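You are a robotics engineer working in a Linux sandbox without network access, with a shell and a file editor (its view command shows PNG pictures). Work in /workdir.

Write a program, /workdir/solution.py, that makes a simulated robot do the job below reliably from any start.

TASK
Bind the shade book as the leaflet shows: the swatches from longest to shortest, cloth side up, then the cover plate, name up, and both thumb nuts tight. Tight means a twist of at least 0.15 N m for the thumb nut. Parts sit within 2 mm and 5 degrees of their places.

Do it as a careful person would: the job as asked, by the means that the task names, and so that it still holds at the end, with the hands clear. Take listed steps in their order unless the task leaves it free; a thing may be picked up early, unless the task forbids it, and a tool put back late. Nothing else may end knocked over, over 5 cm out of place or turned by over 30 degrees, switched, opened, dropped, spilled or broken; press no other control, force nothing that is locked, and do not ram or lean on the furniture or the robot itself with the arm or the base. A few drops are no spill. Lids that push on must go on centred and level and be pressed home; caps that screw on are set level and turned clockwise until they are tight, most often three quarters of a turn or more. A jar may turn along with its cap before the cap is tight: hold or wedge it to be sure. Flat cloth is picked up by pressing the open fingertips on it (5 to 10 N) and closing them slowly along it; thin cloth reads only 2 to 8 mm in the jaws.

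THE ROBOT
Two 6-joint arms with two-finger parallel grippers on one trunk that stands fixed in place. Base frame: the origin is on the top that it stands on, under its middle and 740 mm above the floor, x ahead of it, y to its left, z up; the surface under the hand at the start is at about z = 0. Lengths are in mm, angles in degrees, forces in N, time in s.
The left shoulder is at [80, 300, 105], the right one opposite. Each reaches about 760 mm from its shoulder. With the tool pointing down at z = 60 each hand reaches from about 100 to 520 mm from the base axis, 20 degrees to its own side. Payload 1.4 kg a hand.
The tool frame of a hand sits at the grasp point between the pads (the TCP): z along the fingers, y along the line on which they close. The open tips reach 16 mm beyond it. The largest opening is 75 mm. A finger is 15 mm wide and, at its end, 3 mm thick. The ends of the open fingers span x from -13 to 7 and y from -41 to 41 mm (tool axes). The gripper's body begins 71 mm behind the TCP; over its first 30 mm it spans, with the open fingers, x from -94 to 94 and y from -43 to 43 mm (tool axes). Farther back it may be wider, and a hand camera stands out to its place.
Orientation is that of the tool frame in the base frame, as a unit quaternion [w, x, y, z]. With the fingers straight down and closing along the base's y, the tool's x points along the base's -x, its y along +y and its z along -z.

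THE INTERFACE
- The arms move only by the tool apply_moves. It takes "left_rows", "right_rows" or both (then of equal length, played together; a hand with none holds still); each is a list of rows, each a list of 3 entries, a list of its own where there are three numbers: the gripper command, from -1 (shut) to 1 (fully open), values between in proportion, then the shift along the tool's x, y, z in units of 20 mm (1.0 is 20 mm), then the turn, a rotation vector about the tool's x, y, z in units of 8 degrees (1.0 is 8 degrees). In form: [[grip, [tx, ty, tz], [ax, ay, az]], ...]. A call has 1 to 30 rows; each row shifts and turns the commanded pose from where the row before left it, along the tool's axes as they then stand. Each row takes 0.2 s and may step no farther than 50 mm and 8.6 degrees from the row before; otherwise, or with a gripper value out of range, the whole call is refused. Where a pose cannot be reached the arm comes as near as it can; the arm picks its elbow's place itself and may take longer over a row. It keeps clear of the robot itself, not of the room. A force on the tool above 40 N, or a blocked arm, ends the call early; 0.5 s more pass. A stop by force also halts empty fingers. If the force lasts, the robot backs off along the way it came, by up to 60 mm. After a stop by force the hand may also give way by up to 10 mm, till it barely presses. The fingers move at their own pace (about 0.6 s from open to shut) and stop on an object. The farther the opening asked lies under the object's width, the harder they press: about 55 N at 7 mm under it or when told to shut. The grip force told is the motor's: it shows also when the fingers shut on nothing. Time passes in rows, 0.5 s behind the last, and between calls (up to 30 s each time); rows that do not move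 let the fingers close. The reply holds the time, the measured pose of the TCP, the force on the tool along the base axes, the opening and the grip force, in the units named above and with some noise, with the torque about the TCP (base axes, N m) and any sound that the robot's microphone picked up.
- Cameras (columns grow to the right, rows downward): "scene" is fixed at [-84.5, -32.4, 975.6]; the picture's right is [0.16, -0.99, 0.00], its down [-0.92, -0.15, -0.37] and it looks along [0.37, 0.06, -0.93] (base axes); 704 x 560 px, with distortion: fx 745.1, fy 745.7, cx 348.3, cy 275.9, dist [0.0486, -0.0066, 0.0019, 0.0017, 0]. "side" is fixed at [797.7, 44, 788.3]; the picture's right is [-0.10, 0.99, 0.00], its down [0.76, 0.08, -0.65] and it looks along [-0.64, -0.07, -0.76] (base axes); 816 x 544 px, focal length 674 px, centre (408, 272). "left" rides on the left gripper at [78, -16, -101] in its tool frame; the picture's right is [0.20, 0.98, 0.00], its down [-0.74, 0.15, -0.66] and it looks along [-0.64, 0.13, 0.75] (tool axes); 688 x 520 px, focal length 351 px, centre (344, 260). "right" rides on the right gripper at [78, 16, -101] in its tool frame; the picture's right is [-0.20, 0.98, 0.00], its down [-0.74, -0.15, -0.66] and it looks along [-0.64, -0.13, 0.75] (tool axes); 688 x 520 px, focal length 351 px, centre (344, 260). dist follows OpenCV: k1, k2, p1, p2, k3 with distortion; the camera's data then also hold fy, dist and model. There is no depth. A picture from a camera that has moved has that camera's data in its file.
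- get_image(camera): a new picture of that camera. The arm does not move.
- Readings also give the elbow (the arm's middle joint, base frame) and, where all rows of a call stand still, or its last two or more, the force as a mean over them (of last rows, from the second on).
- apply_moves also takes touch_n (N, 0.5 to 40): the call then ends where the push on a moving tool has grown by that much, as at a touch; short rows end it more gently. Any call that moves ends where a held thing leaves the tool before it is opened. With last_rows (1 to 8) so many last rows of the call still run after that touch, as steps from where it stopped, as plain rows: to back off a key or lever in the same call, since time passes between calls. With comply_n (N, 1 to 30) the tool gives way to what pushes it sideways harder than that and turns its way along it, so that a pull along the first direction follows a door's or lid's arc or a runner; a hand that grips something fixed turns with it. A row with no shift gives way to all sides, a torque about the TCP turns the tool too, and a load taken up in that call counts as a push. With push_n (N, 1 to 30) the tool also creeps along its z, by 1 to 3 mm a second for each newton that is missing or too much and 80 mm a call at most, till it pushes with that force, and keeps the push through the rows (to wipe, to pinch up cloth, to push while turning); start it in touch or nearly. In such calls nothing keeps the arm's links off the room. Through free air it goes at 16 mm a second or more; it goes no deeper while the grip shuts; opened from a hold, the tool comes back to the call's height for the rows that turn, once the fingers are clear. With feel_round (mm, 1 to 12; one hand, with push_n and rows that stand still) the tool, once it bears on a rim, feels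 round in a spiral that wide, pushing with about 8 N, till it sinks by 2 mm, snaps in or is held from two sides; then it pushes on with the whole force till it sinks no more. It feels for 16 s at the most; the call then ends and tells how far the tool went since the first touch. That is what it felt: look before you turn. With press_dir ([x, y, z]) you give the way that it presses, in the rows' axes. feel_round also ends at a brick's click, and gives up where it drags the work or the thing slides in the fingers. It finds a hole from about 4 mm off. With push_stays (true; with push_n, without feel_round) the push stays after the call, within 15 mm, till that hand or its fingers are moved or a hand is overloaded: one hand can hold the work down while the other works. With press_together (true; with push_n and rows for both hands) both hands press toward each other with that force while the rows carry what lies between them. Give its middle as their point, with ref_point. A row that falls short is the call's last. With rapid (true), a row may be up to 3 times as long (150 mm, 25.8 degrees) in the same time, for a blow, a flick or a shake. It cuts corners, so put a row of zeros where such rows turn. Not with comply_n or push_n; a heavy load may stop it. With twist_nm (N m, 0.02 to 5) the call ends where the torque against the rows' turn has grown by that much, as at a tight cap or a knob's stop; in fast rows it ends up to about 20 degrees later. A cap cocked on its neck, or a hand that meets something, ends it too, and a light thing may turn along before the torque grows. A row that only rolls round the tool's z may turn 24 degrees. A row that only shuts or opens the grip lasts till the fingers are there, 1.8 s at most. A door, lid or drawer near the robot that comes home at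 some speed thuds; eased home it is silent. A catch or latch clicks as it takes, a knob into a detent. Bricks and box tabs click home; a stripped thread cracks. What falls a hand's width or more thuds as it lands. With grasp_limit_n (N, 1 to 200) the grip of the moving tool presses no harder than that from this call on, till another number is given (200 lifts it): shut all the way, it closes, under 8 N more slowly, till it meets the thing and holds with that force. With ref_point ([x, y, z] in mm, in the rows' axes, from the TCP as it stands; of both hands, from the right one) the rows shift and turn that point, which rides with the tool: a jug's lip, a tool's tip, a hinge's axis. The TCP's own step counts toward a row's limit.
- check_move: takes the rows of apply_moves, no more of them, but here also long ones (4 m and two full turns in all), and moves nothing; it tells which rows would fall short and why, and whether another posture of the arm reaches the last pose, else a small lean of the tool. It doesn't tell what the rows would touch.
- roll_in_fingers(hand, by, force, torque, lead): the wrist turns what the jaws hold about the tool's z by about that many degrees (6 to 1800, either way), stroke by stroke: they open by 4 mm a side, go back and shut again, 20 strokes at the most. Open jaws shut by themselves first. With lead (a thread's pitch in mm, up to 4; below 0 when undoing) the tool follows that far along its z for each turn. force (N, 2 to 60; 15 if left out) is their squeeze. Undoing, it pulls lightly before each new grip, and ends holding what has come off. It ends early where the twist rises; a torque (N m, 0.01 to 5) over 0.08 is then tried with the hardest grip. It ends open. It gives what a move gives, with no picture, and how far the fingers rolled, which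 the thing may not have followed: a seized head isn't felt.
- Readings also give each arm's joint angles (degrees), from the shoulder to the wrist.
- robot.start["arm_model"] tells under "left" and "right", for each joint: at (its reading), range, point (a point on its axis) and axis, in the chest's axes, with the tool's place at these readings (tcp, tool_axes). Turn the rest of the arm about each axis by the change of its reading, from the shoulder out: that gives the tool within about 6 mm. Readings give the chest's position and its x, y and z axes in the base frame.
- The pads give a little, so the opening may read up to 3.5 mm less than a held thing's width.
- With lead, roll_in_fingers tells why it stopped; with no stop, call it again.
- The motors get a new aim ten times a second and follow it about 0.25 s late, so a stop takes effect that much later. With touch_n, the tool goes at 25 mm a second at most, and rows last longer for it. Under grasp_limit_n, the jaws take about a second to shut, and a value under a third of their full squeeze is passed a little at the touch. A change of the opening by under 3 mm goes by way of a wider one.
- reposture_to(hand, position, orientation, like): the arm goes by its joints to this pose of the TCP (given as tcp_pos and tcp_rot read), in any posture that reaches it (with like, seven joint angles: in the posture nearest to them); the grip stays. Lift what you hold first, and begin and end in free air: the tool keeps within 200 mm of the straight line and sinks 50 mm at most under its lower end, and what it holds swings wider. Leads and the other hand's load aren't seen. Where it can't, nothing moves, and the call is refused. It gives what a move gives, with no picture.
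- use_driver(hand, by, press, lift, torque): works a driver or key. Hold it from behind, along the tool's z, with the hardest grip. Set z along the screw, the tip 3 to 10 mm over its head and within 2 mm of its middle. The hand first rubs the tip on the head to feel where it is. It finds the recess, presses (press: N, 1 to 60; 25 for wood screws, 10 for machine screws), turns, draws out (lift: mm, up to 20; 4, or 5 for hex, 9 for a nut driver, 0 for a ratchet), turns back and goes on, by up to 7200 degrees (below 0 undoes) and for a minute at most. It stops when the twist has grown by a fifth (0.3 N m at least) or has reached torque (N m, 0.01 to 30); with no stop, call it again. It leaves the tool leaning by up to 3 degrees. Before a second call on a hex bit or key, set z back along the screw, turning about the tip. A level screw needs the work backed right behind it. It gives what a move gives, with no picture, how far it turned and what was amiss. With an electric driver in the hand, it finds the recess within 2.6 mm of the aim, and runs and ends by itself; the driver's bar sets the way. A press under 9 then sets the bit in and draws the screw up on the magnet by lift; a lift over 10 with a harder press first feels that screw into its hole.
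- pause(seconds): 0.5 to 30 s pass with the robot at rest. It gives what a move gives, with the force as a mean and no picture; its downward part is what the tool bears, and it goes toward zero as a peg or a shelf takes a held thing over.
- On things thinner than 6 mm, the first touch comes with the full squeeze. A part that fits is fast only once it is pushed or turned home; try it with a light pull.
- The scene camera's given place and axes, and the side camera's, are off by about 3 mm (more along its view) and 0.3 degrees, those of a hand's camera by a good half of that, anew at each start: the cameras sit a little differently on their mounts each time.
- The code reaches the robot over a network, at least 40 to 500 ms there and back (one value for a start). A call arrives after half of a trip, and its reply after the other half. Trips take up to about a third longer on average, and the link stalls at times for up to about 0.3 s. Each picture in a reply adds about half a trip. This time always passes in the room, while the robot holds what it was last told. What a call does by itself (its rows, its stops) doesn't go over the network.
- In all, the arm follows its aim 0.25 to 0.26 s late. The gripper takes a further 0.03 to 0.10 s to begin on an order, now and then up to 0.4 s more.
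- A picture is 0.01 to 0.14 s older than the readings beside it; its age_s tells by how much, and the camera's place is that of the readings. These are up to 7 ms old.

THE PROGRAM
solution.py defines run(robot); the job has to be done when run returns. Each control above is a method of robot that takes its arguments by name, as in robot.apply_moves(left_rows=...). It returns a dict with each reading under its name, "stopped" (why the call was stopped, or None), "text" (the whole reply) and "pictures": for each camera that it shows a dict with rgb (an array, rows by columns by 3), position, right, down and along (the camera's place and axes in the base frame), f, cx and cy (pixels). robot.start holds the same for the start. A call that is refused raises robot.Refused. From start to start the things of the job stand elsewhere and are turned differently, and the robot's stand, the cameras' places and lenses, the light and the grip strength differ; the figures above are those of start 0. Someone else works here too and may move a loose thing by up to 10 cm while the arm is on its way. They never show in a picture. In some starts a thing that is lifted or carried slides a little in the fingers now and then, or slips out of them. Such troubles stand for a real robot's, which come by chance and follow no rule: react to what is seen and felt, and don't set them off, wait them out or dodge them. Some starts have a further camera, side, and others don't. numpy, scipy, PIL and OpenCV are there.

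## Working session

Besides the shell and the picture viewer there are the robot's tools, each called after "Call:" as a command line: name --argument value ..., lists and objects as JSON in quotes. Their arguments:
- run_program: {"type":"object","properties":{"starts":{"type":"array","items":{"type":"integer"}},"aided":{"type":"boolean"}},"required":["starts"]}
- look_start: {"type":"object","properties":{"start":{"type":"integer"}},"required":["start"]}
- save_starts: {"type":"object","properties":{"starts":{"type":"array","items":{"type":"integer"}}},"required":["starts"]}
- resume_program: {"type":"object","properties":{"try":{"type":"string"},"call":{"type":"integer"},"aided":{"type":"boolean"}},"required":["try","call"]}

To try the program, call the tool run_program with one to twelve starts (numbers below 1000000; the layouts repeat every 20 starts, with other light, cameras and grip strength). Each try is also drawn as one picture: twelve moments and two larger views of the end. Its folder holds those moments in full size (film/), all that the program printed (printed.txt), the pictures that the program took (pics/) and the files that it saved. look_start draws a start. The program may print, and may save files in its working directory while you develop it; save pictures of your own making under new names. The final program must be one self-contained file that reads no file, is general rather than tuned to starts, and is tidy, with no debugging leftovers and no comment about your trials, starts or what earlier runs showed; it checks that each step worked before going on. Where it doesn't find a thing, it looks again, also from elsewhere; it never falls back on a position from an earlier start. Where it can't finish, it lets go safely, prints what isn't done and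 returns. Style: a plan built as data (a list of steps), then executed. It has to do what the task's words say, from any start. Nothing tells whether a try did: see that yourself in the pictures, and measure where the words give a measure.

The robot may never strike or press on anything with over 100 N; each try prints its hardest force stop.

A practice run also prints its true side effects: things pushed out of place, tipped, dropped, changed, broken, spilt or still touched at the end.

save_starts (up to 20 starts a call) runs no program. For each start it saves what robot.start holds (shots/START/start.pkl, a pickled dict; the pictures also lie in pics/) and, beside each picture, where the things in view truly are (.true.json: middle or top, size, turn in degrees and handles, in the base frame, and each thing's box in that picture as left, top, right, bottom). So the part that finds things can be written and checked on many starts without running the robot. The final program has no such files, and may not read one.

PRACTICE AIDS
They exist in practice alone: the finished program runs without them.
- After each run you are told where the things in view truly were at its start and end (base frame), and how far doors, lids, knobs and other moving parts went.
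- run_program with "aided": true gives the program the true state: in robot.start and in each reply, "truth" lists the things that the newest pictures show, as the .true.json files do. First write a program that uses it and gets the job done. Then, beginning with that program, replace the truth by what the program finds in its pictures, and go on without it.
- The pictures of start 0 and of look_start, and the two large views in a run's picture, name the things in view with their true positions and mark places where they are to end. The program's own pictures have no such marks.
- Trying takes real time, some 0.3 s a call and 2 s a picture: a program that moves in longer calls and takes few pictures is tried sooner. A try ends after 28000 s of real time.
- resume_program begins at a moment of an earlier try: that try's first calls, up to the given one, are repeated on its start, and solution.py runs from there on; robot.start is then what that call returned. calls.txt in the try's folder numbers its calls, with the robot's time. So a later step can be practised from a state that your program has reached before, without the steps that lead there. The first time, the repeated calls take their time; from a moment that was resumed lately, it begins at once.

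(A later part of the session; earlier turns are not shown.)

```bash
cd /workdir; ls; ls src dev; wc -l src/*.py; cat src/p1_geometry.py
```

```text
dev
pics
runs
shots
solution.py
src
start0
summ.py
dev:
build.sh
cam.py
e1.py
e2.py
e3.py
e4.py
e5.py
e6.py
kin.py
lg.py
mot.py
off.py
pnp.pkl
t1.py
t10.py
t11.py
t12.py
t13.py
t2.py
t3.py
t4.py
t5.py
t6.py
t7.py
t8.py
t9.py
u1.py
u2.py
u3.py
u4.py
u5.py
u6.py
u7.py
view.py
vis.py

src:
dbg.py
old
p1_geometry.py
p2_vision.py
p3_arm.py
p4_job.py
   57 src/dbg.py
  146 src/p1_geometry.py
  454 src/p2_vision.py
  217 src/p3_arm.py
  465 src/p4_job.py
 1339 total
"""Binds the shade book: seven swatches and the cover go on the two posts, then both nuts are screwed tight.

The parts are known by their shapes and colours. The scene camera finds them; the hand cameras, fitted to the
parts' edges, tell where the hands truly are. Lengths are in mm, angles in degrees unless they are joint vectors.
"""
import cv2
import numpy as np
from scipy.linalg import block_diag
from scipy.spatial.transform import Rotation

# The plates in binding order, with their lengths. A plate's frame lies on its top face, midway between
# the holes, with x toward the head end; the back's frame lies likewise between the posts. A nut's frame
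# lies in the middle of its head, with z away from the collar. The board's frame lies in the middle of its top.
LENGTH = {'blue': 238, 'red': 216, 'green': 194, 'black': 172, 'yellow': 150, 'pink': 128, 'teal': 106, 'cover': 84}
THICKNESS = {name: 4.0 if name == 'cover' else 3.0 for name in LENGTH}
HEAD, HALF_WIDTH, HOLE_X, HOLE_RADIUS = 42.0, 28.0, 26.0, 2.85
BOARD_TOP, RISER_HEIGHT, BACK_THICKNESS, POST_HEIGHT = 11.0, 9.0, 12.0, 34.0
NUT_RADIUS, NUT_TOP, NUT_BOTTOM, COLLAR_RADIUS, BORE_RADIUS = 12.35, 5.0, 9.0, 6.9, 2.75
# The board's fittings: a cradle for the back, and a pair of risers for each plate.
CRADLE = 74.0
RISERS = {'blue': (-3, -190), 'red': (8, 280), 'green': (19, 100), 'black': (65, 190), 'yellow': (76, -100),
          'pink': (-84, -100), 'teal': (-93, 190), 'cover': (84, -280)}
UP = np.array([0.0, 0.0, 1.0])


class Trouble(Exception):
    """A step did not work out; it may be tried again."""


def rot(v):
    return cv2.Rodrigues(np.asarray(v, float))[0]


def rotvec(R):
    return Rotation.from_matrix(R).as_rotvec()


def unit(v):
    return np.asarray(v, float) / (np.linalg.norm(v) + 1e-12)


def angle(a, b):
    return float(np.degrees(np.arccos(np.clip(unit(a) @ unit(b), -1, 1))))


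def pose(R=np.eye(3), t=(0, 0, 0)):
    T = np.eye(4)
    T[:3, :3], T[:3, 3] = R, t
    return T


def inv(T):
    return pose(T[:3, :3].T, -T[:3, :3].T @ T[:3, 3])


def carry(T, X):
    return np.asarray(X, float) @ T[:3, :3].T + T[:3, 3]


def level(x, y, z, yaw=0.0):
    return pose(rot(UP * np.radians(yaw)), (x, y, z))


def raised(T, dz):
    return pose(t=UP * dz) @ T


def moved(T, step, pivot):
    """T shifted by step[:3] and turned by the rotation vector step[3:] about the pivot."""
    R = rot(step[3:])
    return pose(R, pivot + step[:3] - R @ pivot) @ T


def motion(A, B, pivot):
    """The step that moves A to B."""
    M = B @ inv(A)
    return np.r_[carry(M, pivot) - pivot, rotvec(M[:3, :3])]


def spread(sigmas, axes=np.eye(3)):
    """The covariance of a small motion, from how far it may go along the axes and turn about them."""
    both = np.kron(np.eye(2), axes)
    return both @ np.diag(np.r_[sigmas[:3], np.radians(sigmas[3:])] ** 2) @ both.T


def to_segment(X, a, b):
    return np.linalg.norm(X - a - np.clip((X - a) @ (b - a) / ((b - a) @ (b - a)), 0, 1)[..., None] * (b - a), axis=-1)


def yaw_of(T):
    return float(np.degrees(np.arctan2(T[1, 0], T[0, 0])))


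def tilt_of(T):
    return angle(T[:3, 2], UP)


def bearing_of(v):
    return float(np.degrees(np.arctan2(v[1], v[0])))


def hand_axes(heading, lean):
    """Fingers down with the camera behind them; lean swings the fingertips forward about the closing line."""
    return rot(UP * np.radians(heading)) @ rot([0, -np.radians(lean), 0]) @ np.diag([-1.0, 1.0, -1.0])


class Chain:
    """An arm's kinematics, from the model that the robot gives."""
    JOINTS = [0, 1, 3, 4, 5, 6]

    def __init__(self, model, chest):
        self.at = np.radians(model['at'])[self.JOINTS]
        self.limits = np.radians(model['range'])[self.JOINTS] + np.radians([3, -3])
        self.limits[2, 0] = np.radians(30)
        self.points = np.array(model['point'])[self.JOINTS] + chest
        self.axes = np.array([unit(a) for a in np.array(model['axis'])[self.JOINTS]])
        self.tool = pose(Rotation.from_matrix(np.array(model['tool_axes']).T).as_matrix(), np.add(model['tcp'], chest))
        self.foot = self.points[0, :2]

    def forward(self, q):
        """The tool's pose, its Jacobian and the joints' places."""
        R, t, axes, points = np.eye(3), np.zeros(3), np.empty((6, 3)), np.empty((6, 3))
        for i in range(6):
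            axes[i], points[i] = R @ self.axes[i], R @ self.points[i] + t
            R = R @ rot(self.axes[i] * (q[i] - self.at[i]))
            t = points[i] - R @ self.points[i]
        T = pose(R, t) @ self.tool
        return T, np.vstack([np.cross(axes, T[:3, 3] - points).T, axes.T]), points

    def solve(self, T, near=None):
        """The joint angles for a tool pose, or None where it is out of reach."""
        if near is None:
            wrist = carry(T, [-45, 0, -165])[:2] - self.foot
            bearing = np.arctan2(wrist[1], wrist[0])
            roll = (np.arctan2(-T[0, 1], T[1, 1]) - bearing + np.pi) % (2 * np.pi) - np.pi
            near = np.array([bearing * self.axes[0, 2], 0.2, 1.7, 1.0, np.pi / 2, roll * np.sign(self.axes[5, 2])])
        q, weight = np.clip(near, *self.limits.T), np.array([1, 1, 1, 200, 200, 200.0])
        for _ in range(25):
            now, J, _ = self.forward(q)
            error = np.r_[T[:3, 3] - now[:3, 3], rotvec(T[:3, :3] @ now[:3, :3].T)] * weight
            if np.linalg.norm(error) < 0.03:
                return q
            J = J * weight[:, None]
            step = np.linalg.solve(J.T @ J + 16 * np.eye(6), J.T @ error)
            q = np.clip(q + step * min(1, 0.5 / np.abs(step).max()), *self.limits.T)
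        return None
```

```bash
cd /workdir; cat src/p2_vision.py
```

```text
# ---------------------------------------------------------------- seeing

# Each surface's log(R/G), log(B/G) and log brightness, and how far these spread.
COLOURS = {
    'blue': ((-0.10, 0.31, 4.28), (0.10, 0.11, 0.35)), 'red': ((0.66, 0.10, 4.45), (0.14, 0.10, 0.35)),
    'green': ((-0.19, -0.31, 5.05), (0.09, 0.11, 0.35)), 'black': ((0.01, 0.0, 4.25), (0.07, 0.07, 0.35)),
    'yellow': ((0.24, -0.78, 4.85), (0.09, 0.17, 0.35)), 'pink': ((0.39, 0.11, 5.05), (0.11, 0.08, 0.35)),
    'teal': ((-0.63, 0.02, 4.60), (0.16, 0.09, 0.35)), 'white': ((0.04, -0.05, 5.42), (0.06, 0.07, 0.22)),
    'back': ((0.44, -0.27, 4.50), (0.13, 0.12, 0.40)), 'wood': ((0.16, -0.34, 5.00), (0.07, 0.12, 0.45)),
    'table': ((0.10, -0.11, 4.80), (0.06, 0.07, 0.40)), 'brass': ((0.30, -1.00, 4.55), (0.16, 0.22, 0.70)),
    'riser': ((0.31, -0.45, 4.90), (0.09, 0.13, 0.35)), 'bore': ((0.50, -0.80, 3.50), (0.25, 0.45, 0.45)),
    'finger': ((0.04, -0.02, 4.10), (0.09, 0.08, 0.40))}
CLASS = {None: -1, **{name: i for i, name in enumerate(COLOURS)}}
MEAN, SPREAD = (np.array([c[i] for c in COLOURS.values()], np.float32) for i in (0, 1))


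def feature(rgb):
    f = np.log(rgb.astype(np.float32) + 12)
    return np.stack([f[..., 0] - f[..., 1], f[..., 2] - f[..., 1], f.mean(-1)], -1)


def likeness(features, k):
    return 1 / (1 + ((((features - MEAN[k]) / SPREAD[k]) ** 2).sum(-1) / 6) ** 2)


class View:
    """A picture with its camera; `free` marks the pixels that the robot itself does not cover."""

    def __init__(self, picture):
        self.rgb = np.asarray(picture['rgb']).astype(np.float32)
        axes = np.array([picture['right'], picture['down'], picture['along']], float).T
        self.T = pose(Rotation.from_matrix(axes).as_matrix(), picture['position'])
        self.f = np.array([picture['f'], picture.get('fy', picture['f'])], float)
        self.c = np.array([picture['cx'], picture['cy']], float) - 0.5
        self.dist = np.array(picture.get('dist', np.zeros(5)), float)
        self.free = np.ones(self.rgb.shape[:2], np.uint8)
        self.pivot = self.eye

    @property
    def eye(self):
        return self.T[:3, 3].copy()

    def pixels(self, Y):
        z = np.maximum(Y[..., 2], 1.0)
        x, y = Y[..., 0] / z, Y[..., 1] / z
        if self.dist.any():
            k1, k2, p1, p2, k3 = self.dist
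            r = np.minimum(x * x + y * y, 2)
            g = 1 + r * (k1 + r * (k2 + r * k3))
            x, y = x * g + 2 * p1 * x * y + p2 * (r + 2 * x * x), y * g + p1 * (r + 2 * y * y) + 2 * p2 * x * y
        return np.clip(np.stack([x, y], -1) * self.f + self.c, -2e4, 2e4)

    def project(self, X):
        return self.pixels(carry(inv(self.T), X))

    def ray(self, u):
        K = np.array([[self.f[0], 0, self.c[0]], [0, self.f[1], self.c[1]], [0, 0, 1]])
        return self.T[:3, :3] @ unit([*cv2.undistortPoints(np.array([[u]], float), K, self.dist)[0, 0], 1])

    def shows(self, X):
        Y = carry(inv(self.T), X)
        u, (h, w) = self.pixels(Y), self.free.shape
        within = (Y[..., 2] > 25) & (u > 3).all(-1) & (u < [w - 4, h - 4]).all(-1)
        return within & (self.free[np.clip(u[..., 1], 0, h - 1).astype(int), np.clip(u[..., 0], 0, w - 1).astype(int)] > 0)

    def sample(self, u):
        u = u.astype(np.float32)
        return cv2.remap(self.rgb, u[..., 0], u[..., 1], cv2.INTER_LINEAR, borderMode=cv2.BORDER_REPLICATE)

    def cover(self, X):
        cv2.fillConvexPoly(self.free, cv2.convexHull(np.round(self.project(X)).astype(np.int32)), 0)

    def cover_gripper(self, tool, gap):
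        finger = np.array([(8, -1.2, 16.5), (8, 4.2, 16.5), (-7, -1.2, 17), (-7, 4.2, 17), (-62, -1.2, -52),
                           (8, 8, -8), (8, 36, -52), (8, -1.2, -62), (8, 36, -62), (-62, 30, -62)])
        for side in (-1, 1):
            self.cover(carry(tool, (finger + [0, gap / 2, 0]) * [1, side, 1]))
        self.free[int(self.project(carry(tool, [6, 0, -56]))[1]):] = 0


# An edge point is a row: place, direction, way to the inside, inside colour, outside colour, and whether
# it counts only as an outline (where the face below it is turned away from the camera).
def line(a, b, inward, inside, outside=None, step=4.0, outline=False):
    a, b = np.array(a, float), np.array(b, float)
    length = np.linalg.norm(b - a)
    n = max(2, int((length - 2) / step))
    return [[*(a + unit(b - a) * (1 + (i + 0.5) * (length - 2) / n)), *unit(b - a), *inward,
             CLASS[inside], CLASS[outside], outline] for i in range(n)]


def hole(x, z, radius, around, within=None):
    return [[x + radius * c, radius * s, z, -s, c, 0, c, s, 0, CLASS[around], CLASS[within], 0]
            for c, s in ((np.cos(a), np.sin(a)) for a in np.arange(12) * np.pi / 6)]


def rectangle(x0, x1, y0, y1, z, colour, step, outline=False):
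    corners = [(x0, y0, z), (x1, y0, z), (x1, y1, z), (x0, y1, z)]
    return [row for a, b in zip(corners, corners[1:] + corners[:1])
            for row in line(a, b, np.cross(UP, unit(np.subtract(b, a))), colour, None, step, outline)]


def patch(x0, x1, y0, y1, z, colour, step=8.0):
    xs, ys = (np.linspace(a, b, 2 * max(1, round((b - a) / step)) + 1)[1::2] for a, b in ((x0, x1), (y0, y1)))
    return [[x, y, z, CLASS[colour]] for x in xs for y in ys]


class Body:
    """A rigid thing: its edge points, coloured surface points, enclosing boxes and pose."""

    def __init__(self, name, edges, patches=(), boxes=()):
        self.name, self.T = name, np.eye(4)
        self.edges = np.array(edges, float).reshape(-1, 12)
        self.patches = np.array(patches, float).reshape(-1, 4)
        self.boxes = np.array(boxes, float).reshape(-1, 6)

    @property
    def pivot(self):
        return self.T[:3, 3].copy()

    def edges_from(self, eye):
        E = self.edges
        return E[(E[:, 11] == 0) | (((eye - E[:, :3]) * E[:, 6:9]).sum(1) > 0)]


class Plate(Body):
    def __init__(self, name):
        self.thickness, self.tail = THICKNESS[name], HEAD - LENGTH[name]
        w = HALF_WIDTH
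        bands = [(self.tail, HEAD, 'white')] if name == 'cover' else [
            (self.tail, -34, name), (-34, -20, 'white'), (-20, 20, name), (20, HEAD, 'white')]
        edges, patches = [], []
        for i, (a, b, colour) in enumerate(bands):
            patches += patch(a, b, -w, w, 0, colour)
            for side in (-1, 1):
                edges += line((a, side * w, 0), (b, side * w, 0), (0, -side, 0), colour, outline=colour == 'white')
            edges += line((a, -w, 0), (a, w, 0), (1, 0, 0), colour, bands[i - 1][2] if i else None, outline=name == 'cover')
        edges += line((HEAD, -w, 0), (HEAD, w, 0), (-1, 0, 0), 'white', outline=True)
        for x in (-HOLE_X, HOLE_X):
            edges += hole(x, 0, HOLE_RADIUS, 'white')
        super().__init__(name, edges, patches, [[self.tail, -w, -self.thickness, HEAD, w, 0]])


class Back(Body):
    def __init__(self):
        super().__init__('back', [], patch(-209, 51, -35, 35, 0, 'back'), [[-209, -35, -BACK_THICKNESS, 51, 35, 0]])


class Posts(Body):
    """The bright threaded ends of both posts, in the back's frame."""

    def __init__(self):
        super().__init__('posts', [], [], [[x - 2.5, -2.5, 0, x + 2.5, 2.5, POST_HEIGHT] for x in (-HOLE_X, HOLE_X)])

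    def edges_from(self, eye):
        rows = []
        for x in (-HOLE_X, HOLE_X):
            centre = np.array([x, 0, POST_HEIGHT - 2.5])
            sight = unit(centre - eye)
            across = unit(np.cross(sight, UP))
            for side in (-1, 1):
                for dz in np.arange(-7.5, -2, 0.75):
                    rows.append([*(centre + dz * UP + side * 2.43 * across), *UP, *(-side * across), CLASS['brass'], -1, 0])
            for a in np.linspace(-0.7, 0.7, 9):
                out = np.cross(across, sight) * np.cos(a) + across * np.sin(a)
                rows.append([*(centre + 2.9 * out), *np.cross(out, sight), *-out, CLASS['brass'], -1, 0])
        return np.array(rows)


class Board(Body):
    def __init__(self):
        edges = rectangle(-159.8, 159.8, -329.8, 329.8, 0, 'wood', 6)
        boxes = [[-160, -330, -BOARD_TOP, 160, 330, 0], [-120, -44, 0, 110, 44, 7], [-144, -20, 0, 134, 20, 7]]
        for name, (x, y) in RISERS.items():
            for middle in (x - LENGTH[name] / 2 + 18, x + LENGTH[name] / 2 - 13.5):
                edges += rectangle(middle - 5, middle + 5, y - 16, y + 16, RISER_HEIGHT, 'riser', 2.6)
                boxes.append([middle - 5, y - 16, 0, middle + 5, y + 16, RISER_HEIGHT])
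        around = [(-200, -165, -330, 330), (-160, 160, -380, -335), (-160, 160, 335, 380)]
        super().__init__('board', edges, patch(-160, 160, -330, 330, 0, 'wood', 12)
                         + [p for area in around for p in patch(*area, -BOARD_TOP, 'table', 12)], boxes)

    def cradle(self):
        return self.T @ pose(t=(CRADLE, 0, BACK_THICKNESS))

    def risers(self, plate):
        x, y = RISERS[plate.name]
        return self.T @ pose(t=(x + LENGTH[plate.name] / 2 - HEAD, y, RISER_HEIGHT + plate.thickness))


class Nut(Body):
    PARTS = ((NUT_RADIUS, -NUT_TOP, NUT_TOP), (COLLAR_RADIUS, -NUT_BOTTOM, -NUT_TOP))

    def __init__(self):
        super().__init__('nut', [], [], [[-11.5, -11.5, -NUT_TOP, 11.5, 11.5, NUT_TOP]])

    @staticmethod
    def rest(tilt):
        """How high the middle of the head lies over the floor at this tilt."""
        c, s = np.cos(np.radians(tilt)), abs(np.sin(np.radians(tilt)))
        return max(r * s - z * c for r, *ends in Nut.PARTS for z in ends)

    def edges_from(self, eye):
        """The outline as seen from the eye, and the bore."""
        rows = []
        for (r, z0, z1), (other, low, high) in zip(self.PARTS, self.PARTS[::-1]):
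            a = np.linspace(0, 2 * np.pi, int(3 * r), endpoint=False)
            out = np.stack([np.cos(a), np.sin(a), 0 * a], 1)
            points = [np.c_[r * out + z * UP, np.cross(UP, out)][(out @ eye > r) != (sign * (eye[2] - z) > 0)]
                      for z, sign in ((z0, -1), (z1, 1))]
            if np.hypot(*eye[:2]) > 3 * r:
                for a in np.arctan2(eye[1], eye[0]) + np.array([-1, 1]) * np.arccos(r / np.hypot(*eye[:2])):
                    points.append([[r * np.cos(a), r * np.sin(a), z, 0, 0, 1] for z in np.arange(z0 + 1, z1, 2)])
            E = np.vstack(points)
            sight = E[:, None, :3] + np.linspace(-25, 25, 41)[:, None] * unit(eye)
            E = E[~((np.hypot(sight[..., 0], sight[..., 1]) < other + 0.5)
                    & (np.abs(sight[..., 2] - (low + high) / 2) < (high - low) / 2 + 0.3)).any(1)]
            rows.append(np.c_[E, (UP * (z0 + z1) / 2 - E[:, :3]) / r, np.tile([CLASS['brass'], -1, 0], (len(E), 1))])
        if abs(unit(eye)[2]) > 0.4:
            rows.append(hole(0, NUT_TOP if eye[2] > 0 else -NUT_BOTTOM, BORE_RADIUS, 'brass', 'bore'))
        return np.vstack(rows)


class Fingertips(Body):
    """The outlines of both fingertips, in the tool's frame."""

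    def __init__(self, gap):
        edges = []
        for s in (-1, 1):
            y = s * gap / 2
            for a, b, inward in (((5.5, y + s * 2.7, 14.7), (5.9, y + s * 6.4, -7.3), (0, -s, 0)),
                                 ((5.5, y, 14.7), (-6.3, y, 14.8), (0, s, 0)),
                                 ((-6.3, y, 14.8), (-26.3, y, -10.2), (0, s, 0)),
                                 ((5.5, y, 14.7), (5.5, y + s * 2.7, 14.7), (-0.7, 0, -0.7))):
                edges += line(a, b, inward, 'finger', step=2)
        super().__init__('fingertips', edges)


def hidden(X, eye, bodies, own=None, margin=0.0):
    """Which of the points lie behind another body."""
    out, grow = np.zeros(len(X), bool), np.array([margin, margin, 0])
    for body in bodies:
        if body is not own and len(body.boxes):
            start = carry(inv(body.T), X)[:, None]
            ray = carry(inv(body.T), eye) - start
            ray[np.abs(ray) < 1e-6] = 1e-6
            a, b = (body.boxes[:, :3] - grow - start) / ray, (body.boxes[:, 3:] + grow - start) / ray
            out |= (np.maximum(np.minimum(a, b).max(2), 4e-3) < np.minimum(np.maximum(a, b).min(2), 1)).any(1)
    return out


def room(X, bodies):
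    """Each point's distance from the nearest of the bodies; below zero inside one."""
    out = np.full(len(X), np.inf)
    for body in bodies:
        if len(body.boxes):
            Y = carry(inv(body.T), X)[:, None]
            over = np.maximum(body.boxes[:, :3] - Y, Y - body.boxes[:, 3:])
            out = np.minimum(out, (np.linalg.norm(np.maximum(over, 0), axis=2) + np.minimum(over.max(2), 0)).min(1))
    return out


def floor_under(point, bodies):
    """The height of the highest surface at a point of the table."""
    z = np.arange(60.0, 0, -0.5)
    inside = room(np.c_[np.tile(point[:2], (len(z), 1)), z], bodies) < 0.01
    return z[inside.argmax()] if inside.any() else 0.0


def visible_edges(view, body, bodies):
    E = body.edges_from(carry(inv(body.T), view.eye))
    E = E[view.shows(carry(body.T, E[:, :3]))]
    return E[~hidden(carry(body.T, E[:, :3]), view.eye, bodies, body, 1.5)]


def find_edges(view, body, E, reach):
    """Searches across each edge point for the edge in the picture; gives its place, its normal and a weight."""
    u, ahead, inner = (view.project(carry(body.T, E[:, :3] + d)) for d in (0, E[:, 3:6], E[:, 6:9]))
    along = (ahead - u) / (np.linalg.norm(ahead - u, axis=1)[:, None] + 1e-9)
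    normal = along[:, ::-1] * [-1, 1]
    normal *= -np.sign(((inner - u) * normal).sum(1))[:, None]
    s = np.arange(-reach - 3, reach + 3.01, 0.5)
    probe = u[:, None] + s[None, :, None] * normal[:, None]
    profile = sum(view.sample(probe + k * along[:, None]) for k in (-1, 0, 1)) / 3
    features, inside, outside = feature(profile), E[:, 9:10].astype(int), E[:, 10:11].astype(int)
    slope, s = np.linalg.norm(profile[:, 7:-5] - profile[:, 5:-7], axis=2), s[6:-6]
    beyond = features[:, 11:-1]
    match = likeness(features[:, 1:-11], inside) * np.where(
        outside < 0, 1 - 0.7 * likeness(beyond, inside), likeness(beyond, outside))
    match[:, 1:-1] *= (slope[:, 1:-1] >= slope[:, :-2]) & (slope[:, 1:-1] > slope[:, 2:])
    match[:, [0, -1]] = 0
    k = np.clip((np.sqrt(slope) * match * (1 - 0.4 * (s / reach) ** 2)).argmax(1), 1, len(s) - 2)
    i = np.arange(len(E))
    a, b, c = slope[i, k - 1], slope[i, k], slope[i, k + 1]
    offset = s[k] + 0.25 * np.clip((a - c) / np.minimum(a - 2 * b + c, -1e-3), -1, 1)
    return u + offset[:, None] * normal, normal, np.clip((b - 5) / 20, 0, 1) * np.clip(match[i, k] * 2.5 - 0.25, 0, 1)


class Fit:
    """Moves what is loose until the edges of the used bodies lie on the picture's.

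    `loose` maps the view, a body or a tuple of bodies that move as one to the covariance of its motion;
    `bodies` are those that may be in the way; each round searches as many pixels as `reaches` says.
    `step` is a motion to begin with, and afterwards the one found.
    """

    def __init__(self, view, bodies, used, loose, reaches, step=0.0):
        groups = [key if isinstance(key, tuple) else (key,) for key in loose]
        starts, pivots = [[thing.T.copy() for thing in group] for group in groups], [group[0].pivot for group in groups]
        prior = block_diag(*(np.linalg.inv(covariance) for covariance in loose.values()))
        self.step, self.information, found = np.zeros(len(prior)), prior, []

        def misfit(X, U, N):
            return ((view.project(X) - U) * N).sum(1)

        def advance(step):
            self.step = self.step + step
            for i, group in enumerate(groups):
                for thing, start in zip(group, starts[i]):
                    thing.T = moved(start, self.step[6 * i:6 * i + 6], pivots[i])

        advance(step)
        for reach in reaches:
            found = [(b, E, *find_edges(view, b, E, reach)) for b in used for E in [visible_edges(view, b, bodies)] if len(E)]
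            if not found:
                break
            rows, residuals = [], []
            for body, E, U, N, W in found:
                X = carry(body.T, E[:, :3])
                r = misfit(X, U, N)
                g = np.stack([(misfit(X + 0.05 * e, U, N) - r) / 0.05 for e in np.eye(3)], 1)
                rows.append(np.hstack([np.c_[g, np.cross(X - pivot, g)] * (-1 if view in group else body in group)
                                       for group, pivot in zip(groups, pivots)]))
                residuals.append(r)
            J, r, W = np.vstack(rows), np.concatenate(residuals), np.concatenate([f[4] for f in found])
            step = np.zeros(len(prior))
            for scale in np.geomspace(reach / 2, max(0.5, reach / 8), 8):
                w = W / (1 + ((r + J @ step) / scale) ** 2) ** 2 / max(1, 1.5 * scale) ** 2
                self.information = J.T @ (J * w[:, None]) + prior
                step = -np.linalg.solve(self.information, J.T @ (w * r) + prior @ self.step)
            advance(step)
        self.sought = {body: len(E) for body, E, *_ in found}
        self.matched = {body: float((np.exp(-(misfit(carry(body.T, E[:, :3]), U, N) / 1.1) ** 4) * np.minimum(3 * W, 1)).sum())
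                        for body, E, U, N, W in found}

    def total(self):
        return sum(self.matched.values())

    def share(self, body=None):
        """The part of the edge points in sight that lie on an edge of the picture."""
        if body is None:
            return self.total() / max(sum(self.sought.values()), 12)
        return self.matched.get(body, 0) / max(self.sought.get(body, 0), 12)


def aim_by_colour(view, bodies, span=7.0):
    """Turns the camera to where the bodies' colours agree best with the picture."""
    k = 4
    features = feature(cv2.resize(view.rgb, None, fx=1 / k, fy=1 / k, interpolation=cv2.INTER_AREA))
    h, w = features.shape[:2]
    free = cv2.resize(view.free, (w, h), interpolation=cv2.INTER_NEAREST)
    maps = np.stack([np.pad((cv2.GaussianBlur(likeness(features, c), (0, 0), 0.8) - 0.35) * free, 1) for c in range(len(MEAN))])
    points = np.vstack([np.c_[X, b.patches[:, 3]][~hidden(X, view.eye, bodies, b)]
                        for b in bodies for X in [carry(b.T, b.patches[:, :3])]])
    Y = carry(inv(view.T), points[:, :3])
    near = (Y[:, 2] > 30) & (np.abs(view.pixels(Y) - view.c) < view.c + 60).all(1)
    Y, colour = Y[near], points[near, 3].astype(int)
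    weight = np.clip((200 / Y[:, 2]) ** 2, 0.1, 2) * np.where(colour == CLASS['wood'], 0.7, 1)
    grid = np.radians(np.linspace(-span, span, 19)) * view.f[0] / k
    du, dv = (a.ravel() for a in np.meshgrid(grid, grid))
    best, change = -np.inf, None
    for rise in (0, -8, 8):
        for roll in np.radians(np.linspace(-span, span, 7) * 0.8):
            shift, R = rise * view.T[2, :3], rot(UP * roll)
            u = view.pixels((Y - shift) @ R) / k + 1
            score = maps[colour, np.clip(u[:, 1] + dv[:, None], 0, h + 1).astype(int),
                         np.clip(u[:, 0] + du[:, None], 0, w + 1).astype(int)] @ weight
            i = score.argmax()
            if score[i] > best:
                best, change = score[i], pose(R @ rot(np.array([dv[i], -du[i], 0]) * k / view.f[0]), shift)
    view.T = view.T @ change


def ground_plan(view, area, z, cell, bodies=()):
    """The picture laid on the level plane z: the points, their colours, and which of them are in sight."""
    x, y = np.meshgrid(np.arange(area[0], area[1], cell), np.arange(area[2], area[3], cell), indexing='ij')
    X = np.stack([x, y, np.full(x.shape, float(z))], -1)
    seen = view.shows(X) & ~hidden(X.reshape(-1, 3), view.eye, bodies, margin=2.0).reshape(x.shape)
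    return X, feature(view.sample(view.project(X))), seen


def candidates(view, body, area, z, yaws, bodies=(), count=3, cell=3.0):
    """The level poses, best first, at which a flat body's pattern of colours shows in the picture."""
    X, features, seen = ground_plan(view, area, z, cell, bodies)
    colours = body.patches[:, 3].astype(int)
    main = np.bincount(colours).argmax()
    x0, y0, _, x1, y1, _ = body.boxes[0]
    rim = np.array(rectangle(x0 - 7, x1 + 7, y0 - 7, y1 + 7, 0, None, 8))[:, :2]
    middle = np.array([(x0 + x1) / 2, 0])
    maps = {c: cv2.GaussianBlur((likeness(features, c) - 0.4) * seen, (0, 0), 0.7) for c in set(colours)}
    half, found = int((x1 - x0) / 2 / cell) + 9, []
    for yaw in yaws:
        R = rot(UP * np.radians(yaw))[:2, :2]
        score = 0
        for c, plane in maps.items():
            kernel = np.zeros((2 * half + 1, 2 * half + 1), np.float32)
            for points, weight in ((body.patches[colours == c, :2], 1.0 if c == main else 2.0), (rim, -1.0 * (c == main))):
                cells = np.round((points - middle) @ R.T / cell).astype(int) + half
                np.add.at(kernel, (cells[:, 0], cells[:, 1]), weight)
            score = score + cv2.filter2D(plane, -1, kernel, borderType=cv2.BORDER_CONSTANT)
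        for _ in range(2):
            i, j = np.unravel_index(score.argmax(), score.shape)
            found.append((score[i, j], X[i, j, :2], yaw))
            score[max(0, i - 12):i + 13, max(0, j - 12):j + 13] = -np.inf
    kept = []
    for score, centre, yaw in sorted(found, key=lambda f: -f[0]):
        if score > 0 and all(np.linalg.norm(centre - c) > 30 or abs((yaw - y + 180) % 360 - 180) > 30 for c, y in kept):
            kept.append((centre, yaw))
    return [level(*centre, z, yaw) @ pose(t=(-middle[0], 0, 0)) for centre, yaw in kept[:count]]


def brass_blobs(view):
    """For each patch of brass colour: the ray through its middle, and its area in square pixels."""
    f = feature(cv2.GaussianBlur(view.rgb, (0, 0), 0.7))
    mask = ((f[..., 1] < -0.72) & (f[..., 0] > 0) & (f[..., 0] < 0.65) & (view.free > 0)).astype(np.uint8)
    _, _, stats, middles = cv2.connectedComponentsWithStats(cv2.morphologyEx(mask, cv2.MORPH_OPEN, np.ones((3, 3), np.uint8)))
    return [(view.ray(u), area) for u, area in zip(middles[1:], stats[1:, 4]) if area > 25]


def on_ray(eye, ray, z):
    return eye + ray * (z - eye[2]) / min(ray[2], -0.05)


def fit_nut(view, nut, ray, bodies):
    """Finds how the nut on this ray lies, among all the ways that it can; gives the share of its edges that fit."""
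    floors = {floor_under(on_ray(view.eye, ray, z), bodies) for z in range(6, 66, 3)}
    postures = [(0, 0), (180, 0)] + [(tilt, turn) for tilt in (25, 50, 72, 90, 125) for turn in range(0, 360, 30)]
    trials = []
    for tilt, turn in postures:
        for floor in floors:
            middle = on_ray(view.eye, ray, floor + Nut.rest(tilt))
            if min(abs(floor_under(middle + d, bodies) - floor) for d in ([3, 3, 0], [-3, -3, 0])) < 1:
                nut.T = pose(rot(UP * np.radians(turn)) @ rot([0, np.radians(tilt), 0]), middle)
                turning = 0.5 if tilt in (0, 180) else 12
                for reaches in ((7, 4, 2), (2, 2)):
                    nut.T[2, 3] = floor + Nut.rest(tilt_of(nut.T))
                    share = Fit(view, bodies, [nut], {nut: spread((4, 4, 0.7, turning, turning, 12))}, reaches).share()
                    if share < 0.4:
                        break
                trials.append((share + 0.05 * (tilt == 0), nut.T))
        if tilt == 0 and trials and max(t[0] for t in trials) > 0.93:
            break
    share, nut.T = max(trials, key=lambda t: t[0], default=(0.0, nut.T))
    return share
```

```bash
cd /workdir; cat src/p3_arm.py
```

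```text
# ---------------------------------------------------------------- moving

FRICTION = np.radians([0.45, 1.4, 0.9, 0.95, 0.9, 0.75])  # how far each joint trails its command
OPEN = 75.0
SHOULDER = np.eye(6)[1]


class Drift:
    """What an arm's readings miss, learnt from pictures by a Kalman filter.

    The state: the joints' offsets, the sag of shoulder and elbow, the place of the world's frame,
    and last a rest that fades as the arm moves on.
    """
    REST = spread((0.9, 0.9, 0.9, 0.2, 0.2, 0.2))
    PRIOR = block_diag(np.diag(np.radians([0.7, 1.2, 1.2, 2, 1.5, 1.5, 0.06, 0.08]) ** 2), spread((7, 7, 2, 0.3, 0.3, 0.3)), REST)

    def __init__(self, chain):
        self.chain, self.state, self.covariance, self.seen_at = chain, np.zeros(20), self.PRIOR.copy(), np.zeros(6)
        self.state[6:8] = np.radians(0.12)

    def kept(self, q):
        return 0.9 * np.exp(-np.abs(q - self.seen_at).max() / np.radians(8))

    def design(self, q, kept=1.0):
        T, J, points = self.chain.forward(q)
        elbow, wrist = (points[2:4, :2] - points[1, :2]) @ unit(points[3, :2] - self.chain.foot) / 100
        world = np.eye(6)
        world[:3, 3:] = np.cross(np.eye(3), T[:3, 3] - [300, 0, 0]).T
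        return np.c_[J, J[:, 1] * (1.25 * elbow + 1.9 * wrist - 7), J[:, 2] * (1.9 * (wrist - elbow) - 4.5), world, kept * np.eye(6)]

    def error(self, q):
        return self.design(q, self.kept(q)) @ self.state

    def arrive(self, q):
        """Moves the filter to these joint angles; gives the covariance of the tool's pose there."""
        fade = np.r_[np.ones(14), np.full(6, self.kept(q))]
        self.state, self.covariance, self.seen_at = self.state * fade, self.covariance * np.outer(fade, fade), q
        self.covariance[14:, 14:] += (1 - fade[-1] ** 2) * self.REST
        return self.design(q) @ self.covariance @ self.design(q).T

    def learn(self, step, covariance):
        H = self.design(self.seen_at)
        before = H @ self.covariance @ H.T
        gain = self.covariance @ H.T @ np.linalg.inv(before)
        self.state = self.state + gain @ step
        self.covariance = self.covariance - gain @ (before - covariance) @ gain.T


class Arm:
    """One arm, commanded joint by joint. Poses are true ones: the readings with their drift put right."""

    def __init__(self, robot, side, start):
        self.robot, self.side, self.sign = robot, side, 1 if side == 'left' else -1
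        self.chain = Chain(start['arm_model'][side], np.array(start['chest position']))
        self.drift = Drift(self.chain)
        self.read(start)
        self.command, self.opening = self.joints, self.gap
        self.nominal_camera = inv(self.reading) @ View(start['pictures'][side]).T
        self.camera, self.calibrated = self.nominal_camera, False
        self.kick = np.radians([0.8, 2.0, 1.3, 1.0, 1.0, 0.9])
        self.load, self.hold = None, np.eye(4)
        self.parked = self.located = False

    def read(self, reply):
        w, x, y, z = reply[self.side + '_tcp_rot']
        self.reading = pose(Rotation.from_quat([x, y, z, w]).as_matrix(), reply[self.side + '_tcp_pos'])
        self.joints = np.radians(reply[self.side + '_joint angles'])[Chain.JOINTS]
        self.gap = float(reply[self.side + '_finger_gap'])
        self.torque = np.array(reply[self.side + '_ft_torque'])

    def tool(self):
        return moved(self.reading, self.drift.error(self.joints), self.reading[:3, 3])

    def held(self):
        return self.tool() @ self.hold

    def solve(self, T, near=None):
        q = self.chain.solve(raised(T, -3), near) if near is None else near
        for _ in range(2):
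            if q is not None:
                q = self.chain.solve(moved(T, -self.drift.error(q), T[:3, 3]), q)
        return q

    def joints_for(self, T, near=None):
        q = self.solve(T, near)
        if q is None:
            raise Trouble(f'the {self.side} hand cannot reach {np.round(T[:3, 3])}')
        return q

    def self_room(self, q):
        """How far the hand and its camera are from meeting the arm's own upper arm and foot."""
        T, _, points = self.chain.forward(q)
        camera, flanks = carry(T, [78, -16 * self.sign, -101]), carry(T, [[-30, -43, -80], [-30, 43, -80]])
        return min(to_segment(camera, points[1], points[2]) - 68, to_segment(flanks, points[1], points[2]).min() - 80,
                   to_segment(camera, points[0] * [1, 1, 0], points[0]) - 100)

    def rows(self, path, split=True):
        rows, now = [], self.chain.forward(self.command)[0]
        grip = float(np.clip(self.opening / OPEN * 2 - 1, -1, 1))
        for q in path:
            goal = self.chain.forward(q)[0]
            shift, turn = goal[:3, 3] - now[:3, 3], rotvec(now[:3, :3].T @ goal[:3, :3])
            n = int(max(np.linalg.norm(shift) / 45, np.degrees(np.linalg.norm(turn)) / 8.3) * split) + 1
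            for i in range(n):
                axes = now[:3, :3] @ rot(turn * i / n)
                rows.append([grip, (axes.T @ shift / n / 20).tolist(), (np.degrees(turn) / n / 8).tolist()])
            now = goal
        return rows

    def reaches(self, path):
        """Asks the robot whether it can follow the path."""
        picks = np.unique(np.linspace(0, len(path) - 1, 30).round().astype(int))
        return 'short' not in self.robot.check_move(**{self.side + '_rows': self.rows([path[i] for i in picks], False)})['text']

    def play(self, path, **options):
        """Commands the joint vectors one after the other, a row each unless the step is too long."""
        rows, self.parked = self.rows(path), False
        for i in range(0, len(rows), 30):
            reply = self.robot.apply_moves(**{self.side + '_rows': rows[i:i + 30]}, **options)
            self.read(reply)
            if reply['stopped']:
                self.command = self.joints
                raise Trouble(f'the {self.side} arm was stopped: {reply["stopped"]}')
        self.command = path[-1].copy()

    def set_opening(self, opening, **options):
        self.opening = opening
        self.play([self.command], **options)

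    def straight(self, T, step, start=None):
        """The joint vectors along the straight line to T."""
        q = self.joints if start is None else start
        A, B = self.chain.forward(q)[0], self.chain.forward(self.joints_for(T, q))[0]
        shift, turn = B[:3, 3] - A[:3, 3], rotvec(B[:3, :3] @ A[:3, :3].T)
        n, path = int(max(np.linalg.norm(shift) / step, np.degrees(np.linalg.norm(turn)) / 6)) + 1, []
        for k in np.arange(1, n + 1) / n:
            q = self.chain.solve(moved(A, np.r_[shift, turn] * k, A[:3, 3]), q)
            if q is None:
                raise Trouble(f'the {self.side} hand has no straight way to {np.round(T[:3, 3])}')
            path.append(q)
        return path

    def glide(self, T, step=8.0):
        """Moves in a straight line, each joint's command leading by its friction."""
        path = self.straight(T, step)
        lead = FRICTION * np.clip((path[-1] - self.joints) / np.radians(0.6), -1, 1)
        self.play([q + lead for q in path] + [path[-1] + lead])

    def settle(self, T, way=None):
        """Moves to T and shakes the joints, ever less, into the middle of their friction bands."""
        way = way or self.straight(T, 20)
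        q = way[-1]
        shake = [q + FRICTION * a for a in (-2.0, 1.8, -1.6, 1.4, -1.2, 1.0, -0.8, 0.6)]
        self.play(way + [np.clip(s, *(self.chain.limits + np.radians([-2, 2])).T) for s in shake] + [q])
        error = self.joints - self.command
        self.command += error * (0.7 if np.abs(error).max() < np.radians(1) else 1.0)

    def way_to(self, T, height):
        """Up to the height, across by the joints without sinking, and down to T."""
        here = self.tool()
        way = self.straight(raised(here, max(0.0, height - here[2, 3])), 20)
        a, b = way[-1], self.joints_for(raised(T, max(0.0, height - T[2, 3])))
        A, B = (self.chain.forward(q)[0] for q in (a, b))
        n = int(max(np.linalg.norm(B[:3, 3] - A[:3, 3]) / 35, np.degrees(np.abs(b - a).max()) / 7)) + 2
        for k in (1 - np.cos(np.arange(1, n + 1) * np.pi / n)) / 2:
            q = a + (b - a) * k
            between = self.chain.forward(q)[0]
            between[2, 3] = A[2, 3] + (B[2, 3] - A[2, 3]) * k
            outward = unit([*(between[:2, 3] - self.chain.foot), 0])
            for out in range(0, 130, 10):
                better = self.chain.solve(pose(t=outward * out) @ between, q)
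                if better is None:
                    break
                q = better
                if self.self_room(q) > min(15, self.self_room(a) + 100 * k, self.self_room(b) + 100 * (1 - k)) - 1:
                    break
            way.append(q)
        return way + self.straight(T, 20, b)

    def travel(self, T, height):
        self.settle(T, self.way_to(T, height))

    def park(self, bearing=30.0, radius=300.0):
        spot = self.chain.foot + radius * np.array([np.cos(np.radians(bearing)), self.sign * np.sin(np.radians(bearing))])
        self.play(self.way_to(pose(hand_axes(self.sign * bearing, 10), (*spot, 140)), 105))
        self.parked = True

    def nudge(self, change):
        """Steps joints by a fraction of a degree with one short pulse, whose strength adapts."""
        before, active = self.joints, np.abs(change) > np.radians(0.06)
        way = np.sign(change) * active
        self.play([before, before + way * (self.kick + 1.2 * np.abs(change)), before + change * active])
        gone = (self.joints - before) * way
        self.kick += active * np.clip(0.6 * (np.abs(change) - gone), -np.radians(0.25), np.radians(0.15))
        self.kick += active * (gone < np.radians(0.05)) * np.radians(0.1)
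        self.kick = np.clip(self.kick, 0.8 * FRICTION, 3.5 * FRICTION)

    def lower(self, depth):
        """Sinks by the shoulder alone, so that the other joints stay stuck where they are."""
        q = self.joints
        change = -depth / self.chain.forward(q)[1][2, 1]
        n = int(abs(depth) / 3) + 1
        self.play([q + SHOULDER * (np.sign(change) * FRICTION[1] + change * k / n) for k in range(1, n + 1)])

    def lowered(self, depth):
        """The rigid motion that `lower` makes."""
        _, J, _ = self.chain.forward(self.joints)
        return moved(np.eye(4), J[:, 1] * -depth / J[2, 1], self.tool()[:3, 3])

    def scrub(self, width):
        """Circles the wrist while the shoulder keeps pressing, so that a hole slips over the post that it rests on."""
        middle = self.command
        turns = np.arange(16) * np.pi / 4
        reach = FRICTION[3:] + np.array([width, width, 0.6 * width]) / 165
        self.play([middle + np.r_[0, 0, 0, reach * [np.cos(a), np.sin(a), np.cos(1.5 * a)]] for a in turns] + [middle])
```

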